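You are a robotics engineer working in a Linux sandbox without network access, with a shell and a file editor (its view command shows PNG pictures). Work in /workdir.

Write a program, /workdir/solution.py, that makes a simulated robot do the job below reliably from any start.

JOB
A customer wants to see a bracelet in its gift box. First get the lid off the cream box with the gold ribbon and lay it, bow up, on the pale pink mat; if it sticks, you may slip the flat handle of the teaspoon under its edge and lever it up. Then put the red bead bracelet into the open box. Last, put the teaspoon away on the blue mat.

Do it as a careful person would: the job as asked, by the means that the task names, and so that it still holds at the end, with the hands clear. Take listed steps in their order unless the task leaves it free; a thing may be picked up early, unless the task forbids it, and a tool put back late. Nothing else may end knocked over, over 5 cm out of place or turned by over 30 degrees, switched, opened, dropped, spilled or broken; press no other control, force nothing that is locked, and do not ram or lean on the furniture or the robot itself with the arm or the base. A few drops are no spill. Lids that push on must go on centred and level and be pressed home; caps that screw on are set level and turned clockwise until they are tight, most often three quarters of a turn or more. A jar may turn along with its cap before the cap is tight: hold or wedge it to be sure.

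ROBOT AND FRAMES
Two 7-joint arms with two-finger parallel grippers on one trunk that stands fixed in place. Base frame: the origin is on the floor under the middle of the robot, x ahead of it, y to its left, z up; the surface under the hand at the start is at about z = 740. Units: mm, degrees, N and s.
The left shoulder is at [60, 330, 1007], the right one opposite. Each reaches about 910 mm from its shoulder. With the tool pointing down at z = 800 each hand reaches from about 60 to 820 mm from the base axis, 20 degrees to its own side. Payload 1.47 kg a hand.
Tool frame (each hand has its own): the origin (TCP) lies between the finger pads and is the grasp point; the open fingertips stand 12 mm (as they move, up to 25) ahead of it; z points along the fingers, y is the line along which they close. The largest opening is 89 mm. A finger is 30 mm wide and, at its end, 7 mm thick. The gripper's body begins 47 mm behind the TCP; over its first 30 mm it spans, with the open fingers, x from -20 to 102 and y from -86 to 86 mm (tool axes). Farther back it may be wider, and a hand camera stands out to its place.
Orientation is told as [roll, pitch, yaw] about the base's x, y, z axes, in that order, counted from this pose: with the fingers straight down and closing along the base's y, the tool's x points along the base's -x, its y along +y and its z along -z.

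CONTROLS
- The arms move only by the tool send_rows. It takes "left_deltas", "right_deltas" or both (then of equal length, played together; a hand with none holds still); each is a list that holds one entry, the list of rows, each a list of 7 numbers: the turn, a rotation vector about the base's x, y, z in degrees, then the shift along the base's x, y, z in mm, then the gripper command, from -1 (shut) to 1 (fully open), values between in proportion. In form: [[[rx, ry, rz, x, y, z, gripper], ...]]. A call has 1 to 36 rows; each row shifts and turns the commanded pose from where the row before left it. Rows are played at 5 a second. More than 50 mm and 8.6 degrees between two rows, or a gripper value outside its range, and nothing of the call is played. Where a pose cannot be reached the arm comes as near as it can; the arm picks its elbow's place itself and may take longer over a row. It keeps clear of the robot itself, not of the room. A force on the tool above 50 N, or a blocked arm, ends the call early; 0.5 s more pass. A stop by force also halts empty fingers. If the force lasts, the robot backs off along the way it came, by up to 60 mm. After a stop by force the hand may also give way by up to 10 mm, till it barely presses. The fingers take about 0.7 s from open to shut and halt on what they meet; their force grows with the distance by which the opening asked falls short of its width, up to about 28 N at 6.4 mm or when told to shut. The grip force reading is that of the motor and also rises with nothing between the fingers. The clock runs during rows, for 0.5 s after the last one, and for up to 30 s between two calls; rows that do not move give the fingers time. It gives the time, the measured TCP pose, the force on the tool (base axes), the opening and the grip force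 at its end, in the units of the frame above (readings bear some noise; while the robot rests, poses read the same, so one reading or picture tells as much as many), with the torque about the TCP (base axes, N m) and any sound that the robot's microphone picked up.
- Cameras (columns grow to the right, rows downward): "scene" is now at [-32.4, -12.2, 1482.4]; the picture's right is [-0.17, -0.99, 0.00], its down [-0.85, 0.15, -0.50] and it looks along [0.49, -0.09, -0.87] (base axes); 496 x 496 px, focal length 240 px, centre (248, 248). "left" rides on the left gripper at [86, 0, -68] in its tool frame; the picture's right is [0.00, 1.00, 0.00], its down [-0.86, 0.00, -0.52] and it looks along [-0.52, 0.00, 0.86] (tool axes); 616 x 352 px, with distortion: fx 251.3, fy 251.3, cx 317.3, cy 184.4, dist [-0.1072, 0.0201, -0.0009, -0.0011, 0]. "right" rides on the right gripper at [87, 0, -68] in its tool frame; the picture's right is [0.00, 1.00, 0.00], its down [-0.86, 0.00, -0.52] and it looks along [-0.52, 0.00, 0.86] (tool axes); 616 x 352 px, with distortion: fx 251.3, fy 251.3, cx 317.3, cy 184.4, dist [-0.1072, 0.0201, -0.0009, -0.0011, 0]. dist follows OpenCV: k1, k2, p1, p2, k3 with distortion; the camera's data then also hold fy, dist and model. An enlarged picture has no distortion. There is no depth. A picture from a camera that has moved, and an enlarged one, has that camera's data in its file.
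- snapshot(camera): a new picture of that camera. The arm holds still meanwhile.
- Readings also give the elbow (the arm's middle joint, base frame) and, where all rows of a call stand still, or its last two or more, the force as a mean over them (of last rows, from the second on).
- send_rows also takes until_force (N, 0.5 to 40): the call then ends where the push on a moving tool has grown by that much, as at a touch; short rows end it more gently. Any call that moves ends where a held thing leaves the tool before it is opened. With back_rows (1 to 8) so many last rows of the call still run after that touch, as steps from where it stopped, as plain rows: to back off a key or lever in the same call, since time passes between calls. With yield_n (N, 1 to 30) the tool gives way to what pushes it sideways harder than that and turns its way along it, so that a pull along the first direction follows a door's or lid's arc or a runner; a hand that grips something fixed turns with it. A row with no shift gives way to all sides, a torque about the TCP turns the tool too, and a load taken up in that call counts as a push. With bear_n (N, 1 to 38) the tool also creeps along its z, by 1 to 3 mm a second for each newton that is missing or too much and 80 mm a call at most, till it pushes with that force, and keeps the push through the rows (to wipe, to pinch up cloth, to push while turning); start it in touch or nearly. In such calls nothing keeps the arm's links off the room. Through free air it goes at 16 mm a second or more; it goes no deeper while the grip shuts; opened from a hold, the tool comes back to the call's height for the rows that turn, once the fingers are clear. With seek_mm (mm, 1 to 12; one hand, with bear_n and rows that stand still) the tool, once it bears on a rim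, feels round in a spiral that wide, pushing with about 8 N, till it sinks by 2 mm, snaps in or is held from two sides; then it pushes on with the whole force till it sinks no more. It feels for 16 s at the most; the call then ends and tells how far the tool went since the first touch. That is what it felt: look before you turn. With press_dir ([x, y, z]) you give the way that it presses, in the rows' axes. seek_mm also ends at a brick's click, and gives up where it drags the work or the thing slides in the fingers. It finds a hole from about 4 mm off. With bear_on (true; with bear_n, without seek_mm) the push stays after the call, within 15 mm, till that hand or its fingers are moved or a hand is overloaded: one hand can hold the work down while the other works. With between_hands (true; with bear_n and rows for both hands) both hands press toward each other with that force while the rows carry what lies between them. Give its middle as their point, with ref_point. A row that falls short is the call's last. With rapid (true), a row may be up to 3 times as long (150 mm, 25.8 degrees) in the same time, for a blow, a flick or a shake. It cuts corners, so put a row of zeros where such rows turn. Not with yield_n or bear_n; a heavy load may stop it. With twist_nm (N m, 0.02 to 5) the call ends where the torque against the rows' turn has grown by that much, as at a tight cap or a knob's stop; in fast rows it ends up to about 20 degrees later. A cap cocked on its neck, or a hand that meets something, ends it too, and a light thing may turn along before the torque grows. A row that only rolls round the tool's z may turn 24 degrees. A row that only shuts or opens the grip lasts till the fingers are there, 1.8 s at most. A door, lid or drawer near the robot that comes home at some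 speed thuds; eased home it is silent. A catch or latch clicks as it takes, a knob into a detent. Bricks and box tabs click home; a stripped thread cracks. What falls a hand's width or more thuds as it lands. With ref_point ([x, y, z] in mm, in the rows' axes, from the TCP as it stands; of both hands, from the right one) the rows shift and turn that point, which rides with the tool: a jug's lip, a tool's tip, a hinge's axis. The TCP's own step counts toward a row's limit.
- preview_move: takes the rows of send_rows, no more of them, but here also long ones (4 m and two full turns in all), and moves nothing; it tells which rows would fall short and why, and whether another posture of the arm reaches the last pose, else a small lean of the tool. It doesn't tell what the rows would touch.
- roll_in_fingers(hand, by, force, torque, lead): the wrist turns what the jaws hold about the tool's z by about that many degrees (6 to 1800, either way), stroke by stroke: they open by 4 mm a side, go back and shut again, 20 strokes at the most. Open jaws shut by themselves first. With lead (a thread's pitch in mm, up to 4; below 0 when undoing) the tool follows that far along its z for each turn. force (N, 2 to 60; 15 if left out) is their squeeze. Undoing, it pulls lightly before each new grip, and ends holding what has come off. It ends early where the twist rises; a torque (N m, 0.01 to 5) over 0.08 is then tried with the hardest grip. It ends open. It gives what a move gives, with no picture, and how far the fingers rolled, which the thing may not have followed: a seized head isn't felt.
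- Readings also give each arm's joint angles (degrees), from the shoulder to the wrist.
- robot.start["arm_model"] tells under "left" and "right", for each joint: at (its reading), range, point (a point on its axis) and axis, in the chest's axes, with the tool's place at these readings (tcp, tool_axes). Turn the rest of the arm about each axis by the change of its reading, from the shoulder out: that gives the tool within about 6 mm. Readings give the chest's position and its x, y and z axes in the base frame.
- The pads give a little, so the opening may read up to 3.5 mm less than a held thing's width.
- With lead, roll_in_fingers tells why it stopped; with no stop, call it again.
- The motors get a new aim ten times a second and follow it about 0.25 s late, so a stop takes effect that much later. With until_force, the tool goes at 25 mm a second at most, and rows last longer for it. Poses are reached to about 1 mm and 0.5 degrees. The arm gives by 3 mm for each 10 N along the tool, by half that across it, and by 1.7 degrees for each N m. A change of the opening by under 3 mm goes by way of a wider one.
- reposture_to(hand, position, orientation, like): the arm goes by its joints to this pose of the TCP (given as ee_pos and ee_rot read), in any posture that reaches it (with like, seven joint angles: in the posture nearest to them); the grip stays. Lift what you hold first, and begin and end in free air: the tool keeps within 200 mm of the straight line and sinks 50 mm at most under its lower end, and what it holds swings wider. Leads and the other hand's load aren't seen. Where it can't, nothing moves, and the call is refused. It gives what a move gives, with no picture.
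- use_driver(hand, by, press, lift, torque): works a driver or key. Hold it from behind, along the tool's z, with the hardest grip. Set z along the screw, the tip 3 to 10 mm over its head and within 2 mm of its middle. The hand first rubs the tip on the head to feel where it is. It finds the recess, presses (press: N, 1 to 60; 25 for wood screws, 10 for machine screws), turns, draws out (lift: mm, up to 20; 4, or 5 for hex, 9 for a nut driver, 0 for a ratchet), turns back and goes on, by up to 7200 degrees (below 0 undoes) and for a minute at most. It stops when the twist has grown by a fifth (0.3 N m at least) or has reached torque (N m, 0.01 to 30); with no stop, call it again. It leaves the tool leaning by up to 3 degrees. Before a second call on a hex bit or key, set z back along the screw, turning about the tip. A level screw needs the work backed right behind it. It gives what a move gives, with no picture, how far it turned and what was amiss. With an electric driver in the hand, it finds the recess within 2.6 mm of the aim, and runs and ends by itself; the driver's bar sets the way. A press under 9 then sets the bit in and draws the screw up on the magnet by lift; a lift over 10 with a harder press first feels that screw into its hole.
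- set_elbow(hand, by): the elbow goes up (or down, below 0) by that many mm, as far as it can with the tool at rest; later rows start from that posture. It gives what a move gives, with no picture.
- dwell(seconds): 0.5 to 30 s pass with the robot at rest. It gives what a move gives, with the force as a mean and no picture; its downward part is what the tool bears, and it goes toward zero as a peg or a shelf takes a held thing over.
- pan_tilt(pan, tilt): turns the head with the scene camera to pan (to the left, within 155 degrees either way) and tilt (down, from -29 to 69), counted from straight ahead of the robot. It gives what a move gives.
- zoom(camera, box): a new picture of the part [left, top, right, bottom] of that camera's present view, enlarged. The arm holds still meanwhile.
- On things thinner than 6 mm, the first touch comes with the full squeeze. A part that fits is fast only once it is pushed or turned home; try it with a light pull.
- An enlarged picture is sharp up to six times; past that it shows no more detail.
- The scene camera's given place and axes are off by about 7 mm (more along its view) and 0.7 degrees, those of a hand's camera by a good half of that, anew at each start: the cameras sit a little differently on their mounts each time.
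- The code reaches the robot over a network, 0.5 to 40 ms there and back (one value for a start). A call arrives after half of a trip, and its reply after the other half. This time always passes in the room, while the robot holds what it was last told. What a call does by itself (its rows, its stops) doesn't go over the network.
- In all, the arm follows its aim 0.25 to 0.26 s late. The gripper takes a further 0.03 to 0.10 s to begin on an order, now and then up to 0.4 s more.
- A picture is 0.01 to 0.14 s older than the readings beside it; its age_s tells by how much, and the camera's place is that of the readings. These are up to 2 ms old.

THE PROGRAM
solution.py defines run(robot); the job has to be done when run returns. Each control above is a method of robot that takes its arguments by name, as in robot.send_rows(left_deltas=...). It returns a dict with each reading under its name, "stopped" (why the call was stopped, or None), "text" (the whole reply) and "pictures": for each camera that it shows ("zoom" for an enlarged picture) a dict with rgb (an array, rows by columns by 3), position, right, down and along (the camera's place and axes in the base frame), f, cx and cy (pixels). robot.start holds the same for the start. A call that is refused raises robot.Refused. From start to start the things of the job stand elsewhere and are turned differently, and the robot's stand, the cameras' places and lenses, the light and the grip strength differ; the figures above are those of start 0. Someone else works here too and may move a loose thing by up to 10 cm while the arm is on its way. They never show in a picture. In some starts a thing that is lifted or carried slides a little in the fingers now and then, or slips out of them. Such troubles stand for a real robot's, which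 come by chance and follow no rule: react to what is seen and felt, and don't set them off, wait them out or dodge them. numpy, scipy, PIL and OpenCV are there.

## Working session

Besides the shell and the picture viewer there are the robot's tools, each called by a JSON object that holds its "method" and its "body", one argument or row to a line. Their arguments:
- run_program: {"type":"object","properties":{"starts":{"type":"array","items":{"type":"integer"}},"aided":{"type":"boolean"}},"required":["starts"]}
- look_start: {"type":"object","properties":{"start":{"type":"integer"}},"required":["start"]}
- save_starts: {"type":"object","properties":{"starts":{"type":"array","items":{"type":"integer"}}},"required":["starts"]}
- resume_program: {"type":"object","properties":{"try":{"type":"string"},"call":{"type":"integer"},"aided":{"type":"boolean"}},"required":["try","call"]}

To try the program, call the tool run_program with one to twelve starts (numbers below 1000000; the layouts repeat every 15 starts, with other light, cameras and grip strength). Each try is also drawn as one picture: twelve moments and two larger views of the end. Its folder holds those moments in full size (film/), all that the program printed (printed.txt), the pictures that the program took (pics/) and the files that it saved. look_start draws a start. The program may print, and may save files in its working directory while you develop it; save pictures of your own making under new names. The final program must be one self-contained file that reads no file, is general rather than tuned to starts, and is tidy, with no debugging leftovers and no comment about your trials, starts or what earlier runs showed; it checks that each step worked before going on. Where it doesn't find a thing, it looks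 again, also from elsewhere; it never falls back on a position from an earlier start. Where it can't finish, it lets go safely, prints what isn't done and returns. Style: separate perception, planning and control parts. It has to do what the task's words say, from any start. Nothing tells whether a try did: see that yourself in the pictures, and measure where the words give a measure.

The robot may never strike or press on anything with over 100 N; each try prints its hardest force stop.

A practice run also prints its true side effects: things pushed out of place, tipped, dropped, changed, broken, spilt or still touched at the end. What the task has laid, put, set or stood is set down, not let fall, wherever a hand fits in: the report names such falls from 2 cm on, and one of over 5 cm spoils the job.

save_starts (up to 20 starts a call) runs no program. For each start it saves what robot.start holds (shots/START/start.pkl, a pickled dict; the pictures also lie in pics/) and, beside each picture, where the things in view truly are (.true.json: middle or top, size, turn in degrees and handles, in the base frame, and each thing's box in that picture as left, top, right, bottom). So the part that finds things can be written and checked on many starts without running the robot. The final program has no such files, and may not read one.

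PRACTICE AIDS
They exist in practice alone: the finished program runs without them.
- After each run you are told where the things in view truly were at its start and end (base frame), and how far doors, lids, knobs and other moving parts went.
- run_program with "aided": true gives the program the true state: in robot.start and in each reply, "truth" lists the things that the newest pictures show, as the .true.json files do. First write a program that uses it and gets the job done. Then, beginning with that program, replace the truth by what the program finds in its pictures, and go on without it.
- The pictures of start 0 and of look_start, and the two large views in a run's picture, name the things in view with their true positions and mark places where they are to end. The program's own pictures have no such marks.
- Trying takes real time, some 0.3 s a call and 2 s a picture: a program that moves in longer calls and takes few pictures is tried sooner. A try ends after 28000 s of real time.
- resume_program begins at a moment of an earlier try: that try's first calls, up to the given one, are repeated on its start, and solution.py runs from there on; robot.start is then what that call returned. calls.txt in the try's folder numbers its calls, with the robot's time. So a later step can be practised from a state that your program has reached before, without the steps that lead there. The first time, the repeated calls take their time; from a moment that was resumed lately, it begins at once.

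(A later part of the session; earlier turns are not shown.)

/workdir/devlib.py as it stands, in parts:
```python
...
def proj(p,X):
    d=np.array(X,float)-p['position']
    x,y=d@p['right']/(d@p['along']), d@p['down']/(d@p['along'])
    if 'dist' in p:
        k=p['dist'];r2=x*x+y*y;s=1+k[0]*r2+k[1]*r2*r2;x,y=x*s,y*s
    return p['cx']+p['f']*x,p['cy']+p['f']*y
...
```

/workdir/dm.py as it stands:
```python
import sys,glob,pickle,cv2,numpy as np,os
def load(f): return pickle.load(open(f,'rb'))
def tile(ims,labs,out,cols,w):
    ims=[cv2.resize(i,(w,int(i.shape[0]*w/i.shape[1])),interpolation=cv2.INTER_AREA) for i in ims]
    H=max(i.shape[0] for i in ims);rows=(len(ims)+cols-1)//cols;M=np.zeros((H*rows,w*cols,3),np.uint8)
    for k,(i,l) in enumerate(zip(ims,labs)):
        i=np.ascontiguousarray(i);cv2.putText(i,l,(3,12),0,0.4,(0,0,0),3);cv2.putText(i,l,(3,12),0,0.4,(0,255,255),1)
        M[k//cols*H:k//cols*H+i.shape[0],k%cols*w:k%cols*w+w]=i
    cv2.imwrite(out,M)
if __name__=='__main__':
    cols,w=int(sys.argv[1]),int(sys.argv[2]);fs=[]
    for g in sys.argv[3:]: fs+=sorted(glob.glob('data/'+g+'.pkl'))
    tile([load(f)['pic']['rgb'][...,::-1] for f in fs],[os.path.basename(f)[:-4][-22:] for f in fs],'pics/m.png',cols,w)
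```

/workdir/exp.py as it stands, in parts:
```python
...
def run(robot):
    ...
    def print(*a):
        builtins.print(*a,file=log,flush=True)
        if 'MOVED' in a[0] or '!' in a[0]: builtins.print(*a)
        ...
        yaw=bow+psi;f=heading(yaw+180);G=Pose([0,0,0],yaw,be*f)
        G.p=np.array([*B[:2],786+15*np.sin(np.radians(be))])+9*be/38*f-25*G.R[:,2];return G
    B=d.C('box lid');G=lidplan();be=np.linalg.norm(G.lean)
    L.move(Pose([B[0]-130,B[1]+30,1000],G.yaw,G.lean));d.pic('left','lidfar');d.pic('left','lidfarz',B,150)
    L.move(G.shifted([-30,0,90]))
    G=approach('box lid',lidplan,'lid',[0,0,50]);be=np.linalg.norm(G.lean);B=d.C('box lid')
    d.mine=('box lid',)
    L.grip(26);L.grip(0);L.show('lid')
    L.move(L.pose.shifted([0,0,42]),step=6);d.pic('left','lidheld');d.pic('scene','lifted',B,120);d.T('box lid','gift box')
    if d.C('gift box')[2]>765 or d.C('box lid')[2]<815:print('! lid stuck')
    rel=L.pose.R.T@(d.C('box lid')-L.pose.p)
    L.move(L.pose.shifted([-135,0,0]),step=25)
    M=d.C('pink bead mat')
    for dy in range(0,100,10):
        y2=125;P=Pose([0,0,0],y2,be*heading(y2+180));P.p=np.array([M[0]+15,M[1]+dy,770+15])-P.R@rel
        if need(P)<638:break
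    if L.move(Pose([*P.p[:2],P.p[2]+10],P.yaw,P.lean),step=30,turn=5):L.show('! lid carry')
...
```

```bash
cd /workdir; for s in 108 116 105 109 ; do echo == $s; grep -A3 "^spoon " data/s${s}r15.log | cut -c1-150; done; grep -h -A1 "^touch\|^press" data/s1{05,08,09,10,14}r15.log | cut -c1-130; python3 dm.py 4 480 's108*lidat' 's108*lidheld' 's111*lidat' 's111*lidheld' 's113*lidat' 's113*lidheld' 's113*boxfarz' 's113*lifted' 's108*spoonat' 's108*spoonheld' 's116*spoonat' 's116*spoonheld'
```

```text
== 108
spoon [467.5 256.1 767.6] 209 [-0.  0.] F [0.3, 0.7, -0.3] w 7.2 28.2 q [11, 28, 31]
   TRUE bead spoon ([473.0, 260.0, 747.0], 29.0, 5, [739.0, 755.0])
! spoon carry [467.7 256.5 790.8] 209 [-0.  0.] F [0.0, -0.4, 0.4] w 0.0 21.6 q [7, 32, 34] stopped in row 2 (left hand): the held thing left the tool
   TRUE bead spoon ([473.0, 260.0, 747.0], 29.0, 5, [739.0, 755.0])
== 116
spoon [477.6 234.3 766.7] 176 [-0. -0.] F [0.1, 0.5, 0.6] w 7.3 27.9 q [14, 29, -2]
   TRUE bead spoon ([484.0, 232.0, 747.0], -4.0, 18, [736.0, 759.0])
! spoon carry [478.8 232.8 789.8] 176 [-0. -0.] F [-0.1, 0.1, 0.1] w 0.0 21.7 q [10, 33, 1] stopped in row 1 (left hand): the held thing left the tool
   TRUE bead spoon ([484.0, 232.0, 747.0], -4.0, 18, [736.0, 759.0])
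== 105
spoon [355.2 252.6 766.1] 204 [-0. -0.] F [-0.4, -0.2, 0.2] w 7.2 27.6 q [-1, 22, 39]
   TRUE bead spoon ([363.0, 257.0, 773.0], 23.0, 1, [766.0, 780.0])
   TRUE bead spoon ([503.0, 116.0, 774.0], 90.0, 1, [766.0, 782.0])
spoondown [502.6 108.2 770.2] 270 [-0.  0.] F [0.1, -0.1, 0.5] w 7.2 27.7 q [3, 34, 114] stopped in row 10 (left hand): the force on the tool changed 
== 109
spoon [422.4 289.4 766.8] 190 [-0.  0.] F [-0.2, 0.3, 0.1] w 7.3 27.8 q [5, 24, 13]
   TRUE bead spoon ([431.0, 291.0, 773.0], 10.0, 0, [766.0, 780.0])
   TRUE bead spoon ([552.0, 117.0, 773.0], 91.0, 3, [764.0, 782.0])
spoondown [552.5 107.2 770.6] 270 [-0. -0.] F [-0.7, -0.2, -0.3] w 7.3 27.3 q [19, 41, 102] stopped in row 10 (left hand): the force on the tool chang
touch [704.6  44.9 795.5] 72 [29. -9.] F [0.5, 0.6, 0.2] w 13.8 27.7 q [-1, 10, -81] stopped in row 16 (left hand): the force on t
   TRUE red stock bracelet ([691.0, 49.0, 764.0], 157.0, 28, [738.0, 790.0])
press [706.2  45.2 781.4] 72 [29. -9.] F [0.5, -0.3, 2.6] w 13.8 27.8 q [-1, 8, -81]
   TRUE red stock bracelet ([689.0, 51.0, 757.0], 157.0, 16, [739.0, 774.0])
--
touch [802.   46.9 795.4] 72 [28. -9.] F [-0.8, -0.1, -0.2] w 13.9 27.3 q [16, 26, -95] stopped in row 16 (left hand): the force o
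   TRUE red stock bracelet ([788.0, 51.0, 764.0], 52.0, 28, [734.0, 794.0])
press [803.9  46.8 780.8] 72 [29. -9.] F [0.8, -0.1, 2.7] w 13.6 27.8 q [16, 25, -94]
   TRUE red stock bracelet ([787.0, 52.0, 756.0], 50.0, 15, [737.0, 776.0])
--
touch [754.5  46.5 796.5] 72 [29. -9.] F [0.2, -0.7, -0.1] w 14.2 27.5 q [11, 17, -92] stopped in row 16 (left hand): the force on
   TRUE red stock bracelet ([740.0, 51.0, 765.0], -12.0, 26, [740.0, 790.0])
press [754.4  47.  779.7] 72 [28. -9.] F [-0.4, 0.0, 2.8] w 13.8 28.7 q [11, 15, -92]
   TRUE red stock bracelet ([736.0, 52.0, 756.0], -12.0, 13, [740.0, 772.0])
--
touch [802.4  44.9 796.3] 72 [28. -9.] F [-0.5, 0.0, -0.4] w 14.1 28.0 q [14, 26, -93] stopped in row 15 (left hand): the force on
   TRUE red stock bracelet ([789.0, 49.0, 764.0], 77.0, 29, [737.0, 790.0])
press [803.7  45.  782.3] 72 [28. -9.] F [1.7, -0.4, 2.9] w 14.1 27.9 q [13, 25, -93]
   TRUE red stock bracelet ([787.0, 51.0, 757.0], 77.0, 16, [738.0, 776.0])
--
touch [804.7  45.  796.2] 72 [29. -9.] F [-0.2, 0.4, 0.0] w 14.1 27.8 q [9, 26, -91] stopped in row 16 (left hand): the force on t
   TRUE red stock bracelet ([790.0, 50.0, 765.0], 102.0, 28, [734.0, 796.0])
press [804.5  44.9 779.4] 72 [28. -9.] F [0.8, 0.5, 1.2] w 13.6 27.5 q [9, 24, -91]
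   TRUE red stock bracelet ([787.0, 51.0, 756.0], 105.0, 13, [737.0, 774.0])
```

View /workdir/pics/m.png

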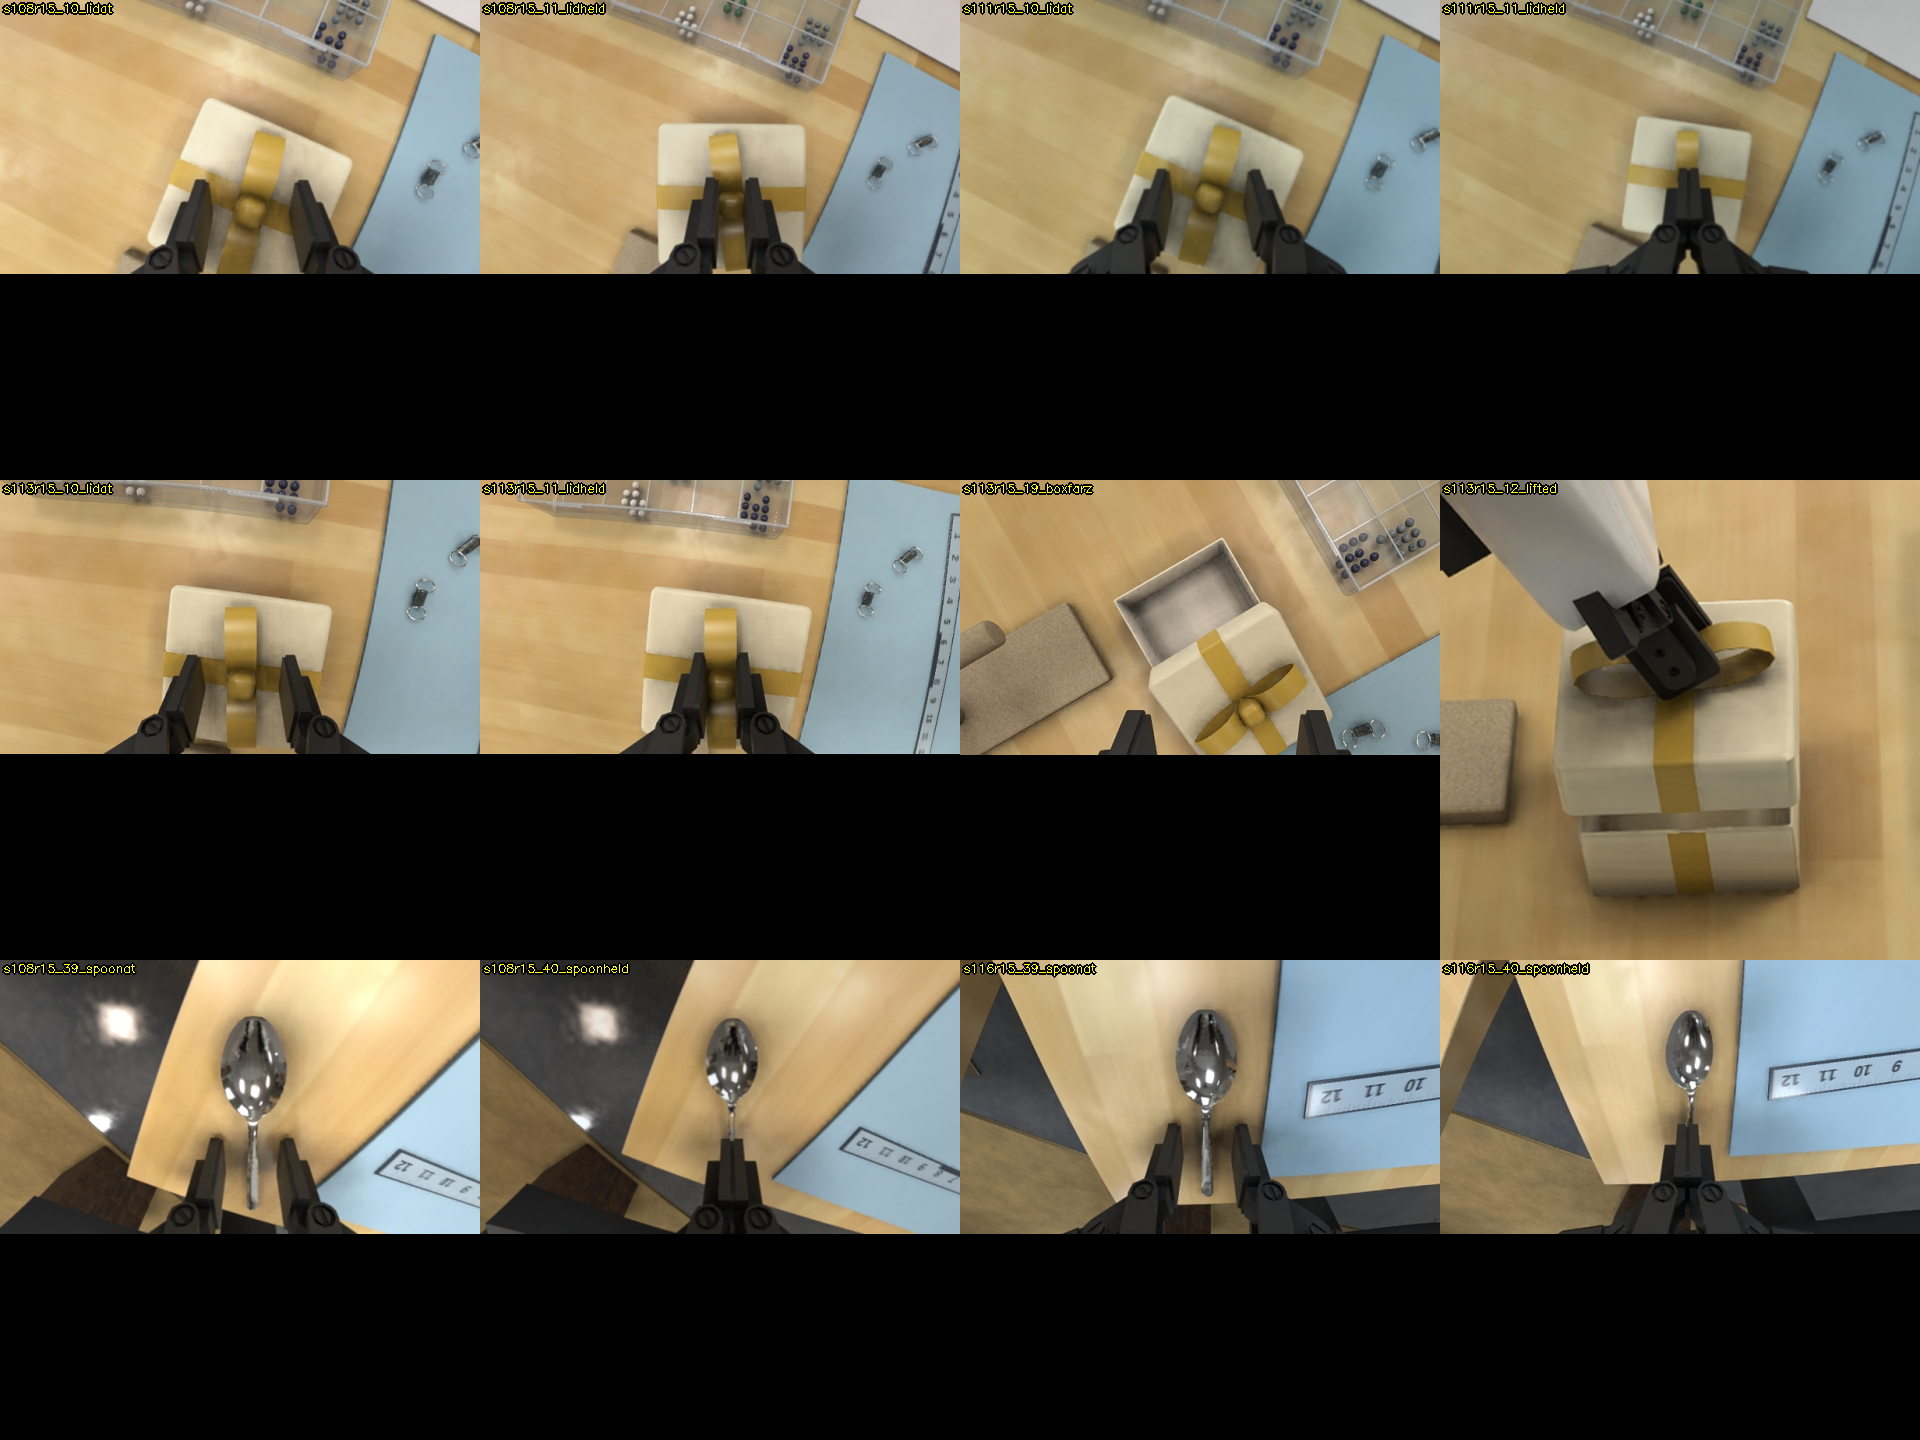

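```bash
cd /workdir; python3 - <<'E'
import glob,pickle,numpy as np
np.set_printoptions(precision=0,suppress=True,linewidth=170)
for s in ['s112r15','s119r15','s113r15','s1r14']:
    print(s)
    last=None
    for f in sorted(glob.glob(f'data/{s}_*.pkl')):
        r=pickle.load(open(f,'rb'))['reading']['left'];q=np.array(r['left_joint angles'])
        if last is None or np.abs(q-last).max()>22: print('  ',f[13:-4].ljust(14),np.array(r['left_ee_pos']),np.array(r['left_ee_rot']),q,np.array(r['left_elbow']))
        else: continue
        last=q
for i in range(15):
    s=pickle.load(open(f'shots/{i}/start.pkl','rb'));print(i,np.array(s['left_ee_pos']),np.array(s['left_joint angles']),np.array(s['left_elbow']),np.array(s['right_joint angles']))
m=s['arm_model']['left']
for k in m: print(k,m[k])
E
```

```text
s112r15
   01_survey      [ 330.  330. 1100.] [ 0. -0.  0.] [  89.   73. -143.  124.   40.  118.  123.] [  97.   64. 1135.]
   05_lidfar      [ 459.  238. 1054.] [-10.   7.  44.] [  56.   97. -145.  112.   86.  152.  175.] [ 249.   99. 1017.]
   13_lidplace    [ 327.  186. 1072.] [-8.  8. 51.] [  73.   98. -154.  123.   61.  155.  175.] [ 167.   54. 1015.]
   16_lidput2     [ 263.  281. 1217.] [-8.  8. 51.] [  70.   67. -160.  102.   37.  150.  160.] [ 163.  101. 1169.]
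   20_ringfar     [585. 299. 950.] [0. 5. 0.] [  53.   92. -122.   93.   87.  126.  139.] [ 272.  125. 1023.]
   24_ringlow     [646. 296. 791.] [ 0. -0. -0.] [  56.   99. -102.   94.   98.  102.  144.] [266. 117. 974.]
   27_ringcarry   [617. 203. 825.] [-9. -8. 29.] [ 78.  80. -91. 110.  90.  80. 175.] [ 174.   59. 1059.]
s119r15
   01_survey      [ 330.  329. 1098.] [ 0. -0.  0.] [  71.  -60.  -36.  127.  -32.  105. -138.] [  14.  562. 1189.]
   05_lidfar      [ 610.  131. 1002.] [-0. 25. 98.] [ 136.  -29. -113.   99.   -5.   57.  -62.] [ 208.  403. 1255.]
   07_lidnear     [740. 104. 865.] [ 0. 25. 98.] [ 166.  -60. -132.   64.  -20.   58.  -61.] [ 329.  361. 1122.]
   13_lidplace    [ 568. -174.  838.] [ -0.  24. 117.] [175. -86. -91.  82. -92.  66.  15.] [ 353.  302. 1029.]
   16_lidput2     [507. -79. 979.] [ -0.  25. 118.] [155. -76. -75. 105. -82.  77.  22.] [ 332.  402. 1091.]
   20_ringfar     [497. 286. 950.] [-0.  5. -0.] [ 117.  -82.  -66.  113.  -68.  111. -124.] [ 234.  564. 1067.]
   24_ringlow     [557. 283. 791.] [-0. -0. -0.] [ 117.  -93.  -84.  115.  -90.   97. -128.] [243. 567. 994.]
   27_ringcarry   [631. 110. 848.] [-30.  -0.  72.] [ 134.  -97.  -82.  116. -116.   82.  -39.] [302. 504. 978.]
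   28_ringover    [754.  95. 848.] [-30.  -0.  72.] [ 152.  -97.  -79.   84. -116.   76.  -53.] [341. 423. 981.]
   32_ringput2    [671. 111. 960.] [  0.  31. 150.] [ 141.  -96.  -66.  103. -107.   88.   29.] [316. 477. 995.]
   34_spoonfar    [393. 337. 959.] [ -0.  20. 150.] [ 76. -97. -55. 151. -69.  94.  20.] [ 32. 626. 999.]
   36_spoonnear   [405. 338. 837.] [   0.    0. -173.] [ 85. -83. -77. 146. -75.  91.  59.] [  91.  623. 1051.]
   41_spooncarry  [554. 158. 793.] [  0.  -0. -90.] [134. -79. -92. 110. -80.  84. 154.] [ 297.  496. 1058.]
   43_spoonput2   [506. 188. 980.] [  0.  20. 130.] [116. -88. -62. 126. -76.  92.  15.] [ 229.  572. 1042.]
s113r15
   01_survey      [ 330.  330. 1102.] [-0. -0.  0.] [  31.  -43.  -19.  128.  -13.   93. -164.] [ -71.  432. 1252.]
   05_lidfar      [610. 130. 999.] [ 0. 25. 98.] [ 28.  15. -18.  98.  32.  63. -85.] [ 182.  289. 1276.]
   07_lidnear     [739. 104. 865.] [-0. 25. 98.] [ 19.  50. -12.  64.  38.  62. -87.] [ 308.  257. 1152.]
   13_lidplace    [ 552. -294.  828.] [ -0.  25. 125.] [ 63.  63. -23.  55.  30.  41. -17.] [ 207.   86. 1096.]
   16_lidput2     [ 489. -200.  935.] [ -0.  25. 125.] [ 75.  30. -29.  95.  26.  36. -21.] [ 131.  157. 1238.]
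   20_ringfar     [580. 292. 952.] [0. 4. 0.] [   1.   14.    3.  101.   -0.   70. -175.] [ 183.  323. 1280.]
   24_ringlow     [640. 289. 791.] [-0.  0. -0.] [  -1.   34.    6.  101.   -5.   46. -173.] [ 265.  329. 1222.]
   27_ringcarry   [628. 112. 849.] [-30.  -0.  72.] [ 26.  22.  -5. 123.  -2.   5. -85.] [ 204.  267. 1260.]
   28_ringover    [752.  98. 849.] [-30.   0.  72.] [ 20.  41.  -1.  90.   2.  18. -91.] [ 279.  253. 1194.]
   33_ringput2    [670. 111. 959.] [ -0.  31. 150.] [ 30.  17. -11. 109.  20.  25. -26.] [ 180.  271. 1275.]
   35_spoonfar    [378. 352. 960.] [  0.  20. 150.] [ 10. -46. -21. 160.  -4.  48. -34.] [-111.  380. 1249.]
   37_spoonnear   [396. 348. 836.] [  0.   0. 170.] [  9. -13. -13. 154.  -4.  38. -10.] [  46.  346. 1305.]
   43_spoonat     [467. 302. 768.] [ -0.   0. 163.] [ 13.  11.  -9. 142.   3.  27. -15.] [ 166.  313. 1287.]
   45_spooncarry  [553. 158. 791.] [ 0.  0. 90.] [ 13.  24.   6. 116.  -4.  40. -68.] [ 224.  286. 1255.]
   47_spoonput2   [510. 186. 980.] [  0.  20. 130.] [ 10. -11.   3. 132.  18.  44. -48.] [  58.  328. 1306.]
s1r14
   _survey        [ 330.  330. 1100.] [ 0. -0.  0.] [  65.  -56.  -34.  127.  -28.  102. -142.] [  -8.  544. 1205.]
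   _lidfar        [461.  80. 999.] [ 0. 20. 98.] [ 65. -11. -38. 125.  12.  52. -61.] [  82.  356. 1303.]
   _lidnear       [590.  51. 855.] [ 0.  0. 98.] [ 55.  36. -35.  92.  23.  59. -68.] [ 202.  175. 1218.]
   _lidplace      [ 408. -271.  809.] [  0.   0. 130.] [ 75.  60. -29.  57.  27.  69.  -1.] [ 160.   71. 1111.]
   _lidput2       [ 347. -190.  948.] [ -0.   0. 130.] [ 89.  29. -36.  87.  18.  70.   0.] [  93.  153. 1242.]
   _boxfar        [520.  59. 960.] [ -0.  31. 149.] [ 88.  -6. -58. 135. -14.  18.  11.] [ 105.  338. 1301.]
   _ringfar       [393. 246. 949.] [-0.  5.  0.] [  92.  -53.  -62.  135.  -42.   84. -128.] [ 115.  549. 1199.]
   _ringnear      [438. 242. 826.] [0. 0. 0.] [ 103.  -51.  -87.  139.  -60.   63. -124.] [ 165.  538. 1194.]
   _ringcarry     [479.  60. 848.] [-32.   0.  75.] [ 135.  -29. -102.  137.  -90.   32.   -2.] [ 203.  398. 1257.]
   _ringover      [601.  47. 849.] [-32.  -0.  75.] [ 150.  -45. -114.  115.  -88.   39.  -17.] [ 274.  400. 1201.]
   _ringput2      [519.  60. 960.] [ -0.  31. 150.] [116. -31. -82. 131. -60.  34.  42.] [ 173.  438. 1263.]
   _spoonfar      [251. 276. 959.] [  0.  20. 150.] [  56. -102.  -29.  172.  -38.   90.   21.] [-84. 589. 990.]
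   _spoonnear     [262. 278. 837.] [   0.   -0. -173.] [ 55. -63. -51. 174. -48.  67.  56.] [ -48.  552. 1169.]
   _spoonat       [261. 276. 766.] [   0.   -0. -173.] [ 60. -42. -68. 176. -64.  44.  62.] [   8.  511. 1237.]
   _spooncarry    [409. 107. 793.] [ 0.  0. 90.] [ 133.  -45. -100.  136.  -59.   54.  -16.] [ 244.  450. 1207.]
   _spoonput2     [358. 138. 980.] [  0.  20. 130.] [ 86. -58. -48. 151. -45.  60.  17.] [  84.  562. 1192.]
0 [ 424.  186. 1018.] [  39.  -17.  -15.  126.   -5.   71. -154.] [  36.  366. 1301.] [  82.  -27.  -50.  125.  -21.   74. -139.]
1 [ 464.  265. 1015.] [  84.  -33.  -61.  121.  -29.   78. -146.] [  92.  471. 1264.] [  83.  -21.  -52.  124.  -18.   70. -141.]
2 [ 425.  184. 1009.] [  39.  -17.  -15.  127.   -5.   70. -154.] [  42.  363. 1302.] [  81.  -32.  -48.  122.  -23.   82. -138.]
3 [ 424.  186. 1052.] [  39.  -18.  -15.  120.   -5.   77. -154.] [  37.  368. 1300.] [  83.  -19.  -50.  118.  -15.   75. -141.]
4 [ 357.  160. 1091.] [  62.  -29.  -24.  121.  -11.   86. -138.] [  30.  428. 1286.] [  60.  -21.  -21.  116.   -8.   84. -139.]
5 [ 412.  211. 1070.] [  78.  -33.  -45.  120.  -23.   85. -139.] [  72.  464. 1272.] [  36.   -7.   -7.  118.   -1.   68. -151.]
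6 [ 403.  229. 1103.] [  61.  -29.  -33.  117.  -15.   88. -148.] [  33.  432. 1283.] [  16.    3.   13.  101.   -1.   77. -151.]
7 [ 448.  288. 1041.] [  54.  -24.  -40.  122.  -15.   77. -160.] [  42.  416. 1289.] [  37.   -7.   -8.  118.   -1.   69. -151.]
8 [ 381.  262. 1063.] [  80.  -49.  -44.  126.  -32.   93. -134.] [  62.  530. 1231.] [  30.   -5.   -0.  110.    0.   75. -150.]
9 [ 426.  180. 1051.] [  61.  -20.  -33.  120.  -11.   77. -148.] [  58.  394. 1296.] [  30.   -4.    0.  116.    0.   68. -150.]
10 [ 447.  244. 1024.] [  38.  -17.  -22.  124.   -7.   72. -162.] [  44.  370. 1303.] [  35.   -6.   -5.  110.   -1.   76. -150.]
11 [ 410.  214. 1031.] [  83.  -37.  -50.  126.  -28.   81. -136.] [  82.  485. 1260.] [  35.   -6.   -5.  112.   -1.   75. -150.]
12 [ 427.  177. 1055.] [  39.  -16.  -14.  119.   -4.   77. -154.] [  41.  363. 1302.] [  51.  -18.  -13.  114.   -4.   84. -141.]
13 [ 415.  205. 1029.] [  84.  -35.  -50.  125.  -27.   80. -136.] [  84.  476. 1267.] [  45.  -16.   -8.  116.   -2.   79. -142.]
14 [ 403.  227. 1067.] [  83.  -40.  -47.  122.  -28.   89. -135.] [  80.  498. 1253.] [   5.    9.   25.  100.   -4.   72. -149.]
at [83.08, -40.48, -46.89, 121.71, -28.36, 88.68, -135.27]
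range [[-175.0, 175.0], [-116.0, 118.0], [-175.0, 175.0], [-3.0, 181.0], [-175.0, 175.0], [-95.0, 178.0], [-175.0, 175.0]]
point [[60.0, 330.0, 0.0], [60.0, 330.0, 0.0], [37.1, 518.8, 222.9], [78.4, 496.3, 246.2], [348.8, 280.6, 306.7], [348.8, 280.6, 306.7], [403.0, 227.2, 209.8]]
axis [[0.0, 0.0, -1.0], [0.9927, 0.1204, 0.0], [0.0782, -0.6444, -0.7607], [0.6115, 0.6336, -0.4739], [-0.7109, 0.7029, 0.0224], [0.7031, 0.7111, 0.0011], [-0.0013, -0.0003, 1.0]]
slides [False, False, False, False, False, False, False]
tcp [403.2, 227.3, 60.0]
tool_axes [[-1.0, -0.0009, -0.0013], [-0.0009, 1.0, 0.0003], [0.0013, 0.0003, -1.0]]
```

```bash
cd /workdir; python3 dm.py 4 470 's1r14*surveyz' 's110*surveyz' 's113*surveyz' 's116*surveyz' 's1r14*03_survey' 's110*03_survey' 's113*04_survey' 's116*04_survey'
```

```text
(no output)
```

View /workdir/pics/m.png

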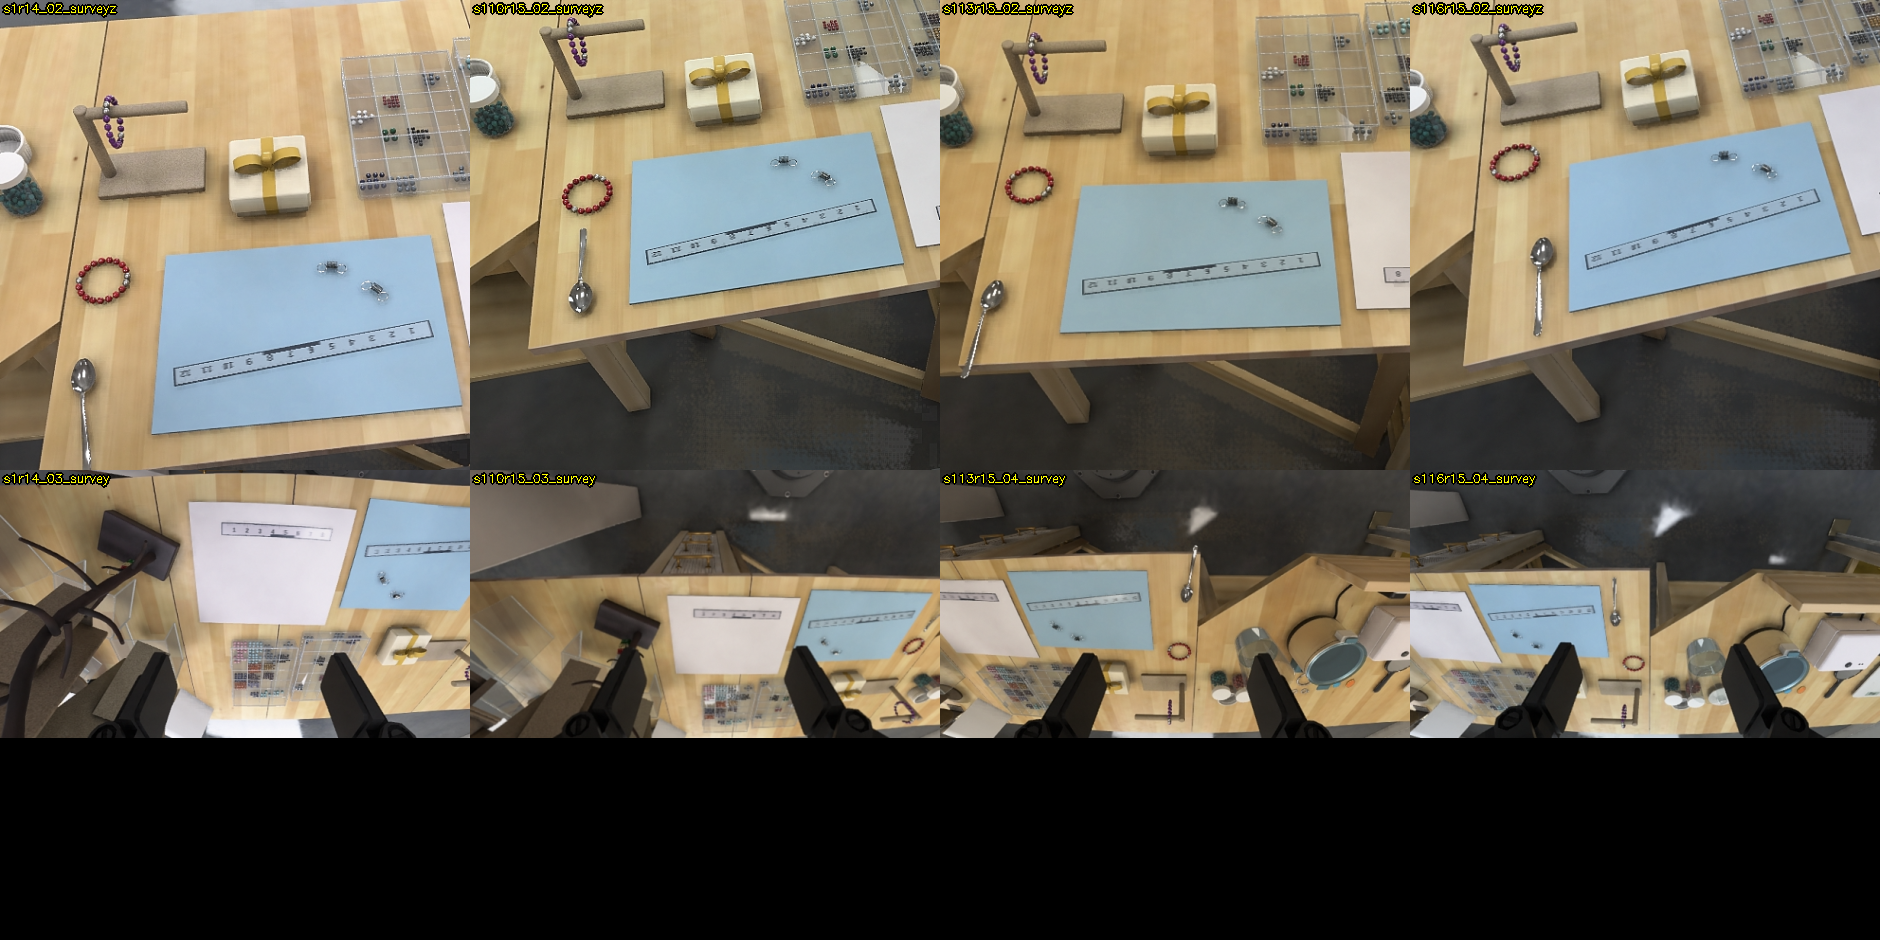

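```bash
cd /workdir; cat > cstat.py <<'E'
import glob,pickle,numpy as np,cv2,collections,json
from devlib import proj
np.set_printoptions(precision=2,suppress=True,linewidth=170)
def H(a): return np.array([np.cos(np.radians(a)),np.sin(np.radians(a)),0])
S=collections.defaultdict(list)
def samp(p,X,k,src):
    u,v=proj(p,X);h,w=p['rgb'].shape[:2]
    if 3<u<w-3 and 3<v<h-3:
        c=np.median(p['rgb'][int(v)-1:int(v)+2,int(u)-1:int(u)+2].reshape(-1,3),0)
        if c.max()>70:S[k].append((c,src))
def do(p,T,tag,src):
    B=np.array(T['gift box']['centre']);B[2]=740
    if tag in('lidfarz','lidnearz','lidfar','start'):
        for a in(-1,1):
            if tag!='start':samp(p,B+[a*38,0,45],'ribbon',src);samp(p,B+[-a*3,a*25,67],'bow',src)
            for b in(-1,1):samp(p,B+[a*34,b*34,45],'cream',src)
    if tag in('boxfarz',):samp(p,B+[0,0,2],'inside',src)
    if tag in('lidfarz','lidnearz','lidfar','boxfarz','start','ringfar','survey'):
        for d in[(-80,0),(-80,-60),(0,-85),(90,0),(90,-60),(-85,90),(-80,130)]:samp(p,B+[*d,0],'wood',src)
        for d in[(-170,60),(-200,100),(-160,0),(-320,0)]:samp(p,B+[*d,4],'blue',src)
        for d in[(-120,-300),(-200,-400),(-200,-280)]:samp(p,B+[*d,4],'pink',src)
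        samp(p,B+[20,130,12],'stand',src)
for f in glob.glob('data/*.pkl'):
    if 's112' in f:continue
    d=pickle.load(open(f,'rb'))
    if d['cam']!='scene' and 'gift box' in d['all']:do(d['pic'],d['all'],d['tag'],f[5:-4])
for i in range(35):
    s=pickle.load(open(f'shots/{i}/start.pkl','rb'))
    T={t['name']:t for t in json.load(open(glob.glob(f'shots/{i}/pics/*scene.true.json')[0]))['things']}
    for c in('left','right'):
        T.update({t['name']:t for t in json.load(open(glob.glob(f'shots/{i}/pics/*{c}.true.json')[0]))['things']})
    for c in('left','right'):
        if 'gift box' in T:do(s['pictures'][c],T,'start',f'{i}{c}')
for k,v in S.items():
    c=np.array([x[0] for x in v]);R,G,B=c.T;q=[2,10,50,90,98]
    print(k.ljust(7),len(c),'G',np.percentile(G,q).round(),'(G-B)/G',np.percentile((G-B)/G,q),'(R-G)/G',np.percentile((R-G)/G,q),'(R-B)/max',np.percentile((R-B)/c.max(1),q))
im=np.full((700,700,3),255,np.uint8);col=dict(ribbon=(0,160,200),bow=(0,100,140),cream=(0,200,0),inside=(120,120,120),wood=(0,0,255),blue=(255,0,0),pink=(255,0,255),stand=(0,0,0))
for k,v in S.items():
    for c,_ in v:
        R,G,B=c;cv2.circle(im,(int(300+700*(R-G)/G),int(500-550*(G-B)/G)),2,col[k],-1)
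for y in np.arange(-.3,.9,.1):cv2.putText(im,'%.1f'%y,(0,int(500-550*y)),0,.4,0)
for x in np.arange(-.4,.6,.1):cv2.putText(im,'%.1f'%x,(int(290+700*x),695),0,.4,0)
cv2.imwrite('pics/m.png',im)
E
python3 cstat.py
```

```text
wood    938 G [107. 139. 170. 209. 246.] (G-B)/G [0.08 0.19 0.3  0.37 0.46] (R-G)/G [0.02 0.1  0.18 0.26 0.3 ] (R-B)/max [0.11 0.27 0.41 0.49 0.57]
blue    527 G [144. 156. 184. 220. 240.] (G-B)/G [-0.14 -0.12 -0.06 -0.02  0.01] (R-G)/G [-0.19 -0.18 -0.14 -0.1  -0.07] (R-B)/max [-0.28 -0.26 -0.19 -0.12 -0.08]
pink    291 G [180. 192. 222. 252. 255.] (G-B)/G [-0.04 -0.03  0.02  0.06  0.09] (R-G)/G [-0.    0.    0.03  0.08  0.12] (R-B)/max [-0.03 -0.01  0.06  0.14  0.17]
stand   126 G [104. 131. 154. 181. 206.] (G-B)/G [0.1  0.12 0.17 0.22 0.24] (R-G)/G [0.06 0.08 0.12 0.18 0.21] (R-B)/max [0.17 0.19 0.27 0.33 0.36]
ribbon  76 G [ 72. 126. 166. 195. 220.] (G-B)/G [0.31 0.42 0.49 0.55 0.58] (R-G)/G [0.11 0.15 0.2  0.25 0.29] (R-B)/max [0.4  0.5  0.58 0.64 0.67]
bow     78 G [128. 140. 168. 196. 221.] (G-B)/G [0.36 0.43 0.48 0.53 0.57] (R-G)/G [0.12 0.15 0.19 0.24 0.29] (R-B)/max [0.45 0.5  0.57 0.62 0.65]
cream   347 G [150. 172. 215. 252. 255.] (G-B)/G [0.01 0.09 0.15 0.34 0.47] (R-G)/G [0.   0.01 0.06 0.16 0.23] (R-B)/max [0.01 0.11 0.2  0.44 0.56]
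inside  13 G [141. 188. 223. 243. 253.] (G-B)/G [0.   0.01 0.05 0.11 0.45] (R-G)/G [0.   0.   0.04 0.11 0.17] (R-B)/max [0.   0.01 0.1  0.19 0.52]
```

View /workdir/pics/m.png

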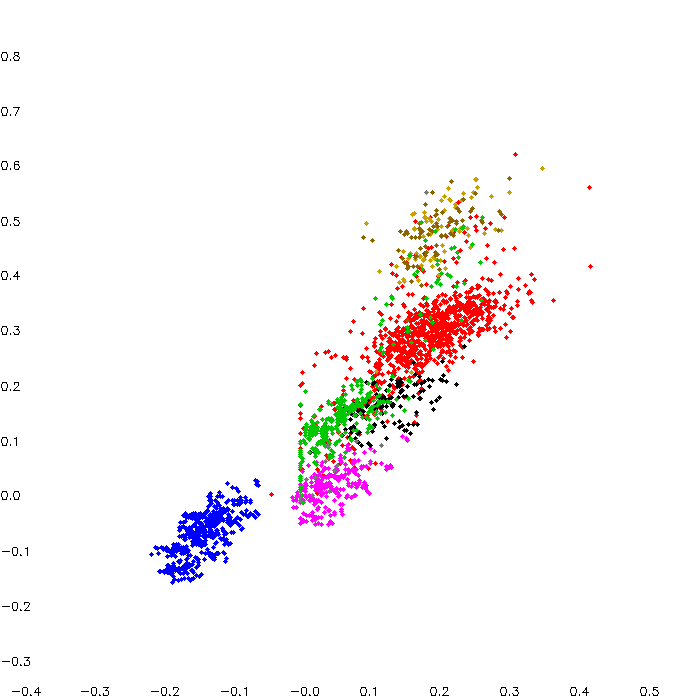

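```bash
cd /workdir; cat > vis.py <<'E'
import numpy as np,cv2,glob,sys
from dm import load,tile
def chroma(rgb):
    L=np.log(cv2.GaussianBlur(rgb.astype(np.float32),(0,0),0.8)+8)
    a=L[...,1]-L[...,2];b=L[...,0]-L[...,1]
    w=(a>.2)&(a<.55)&(b>0)&(b<.35)&(L[...,1]>np.log(100))
    return a-np.median(a[w]),b-np.median(b[w]),L[...,1]-np.median(L[...,1][w]),(np.median(a[w]),np.median(b[w]),w.mean())
ims=[];labs=[]
for g in sys.argv[1:]:
    for f in sorted(glob.glob('data/'+g+'.pkl')):
        rgb=load(f)['pic']['rgb'];a,b,l,ref=chroma(rgb)
        if rgb.shape[0]>400:rgb,a,b,l=[cv2.resize(x[:283],(616,352)) for x in(rgb,a,b,l)]
        ims+=[rgb[...,::-1],cv2.applyColorMap(np.clip(128+a*300,0,255).astype(np.uint8),cv2.COLORMAP_TURBO),cv2.applyColorMap(np.clip(128+b*300,0,255).astype(np.uint8),cv2.COLORMAP_TURBO)];labs+=[f[5:-4],'%.2f %.2f %.2f'%ref,'']
tile(ims,labs,'pics/m.png',6,320)
E
python3 vis.py 's1r14*lidnear' 's116*lidnear' 's110*lidnear' 's109*lidat' 's1r14*boxfarz' 's116*boxfarz' 's110*ringover' 's1r14*ringput2z' 's114*spoonfarz' 's113*spoonfarz' 's1r14*spoonput2' 's117*spoonnear' 's116*lidput2' 's110*surveyz'
```

```text
(no output)
```

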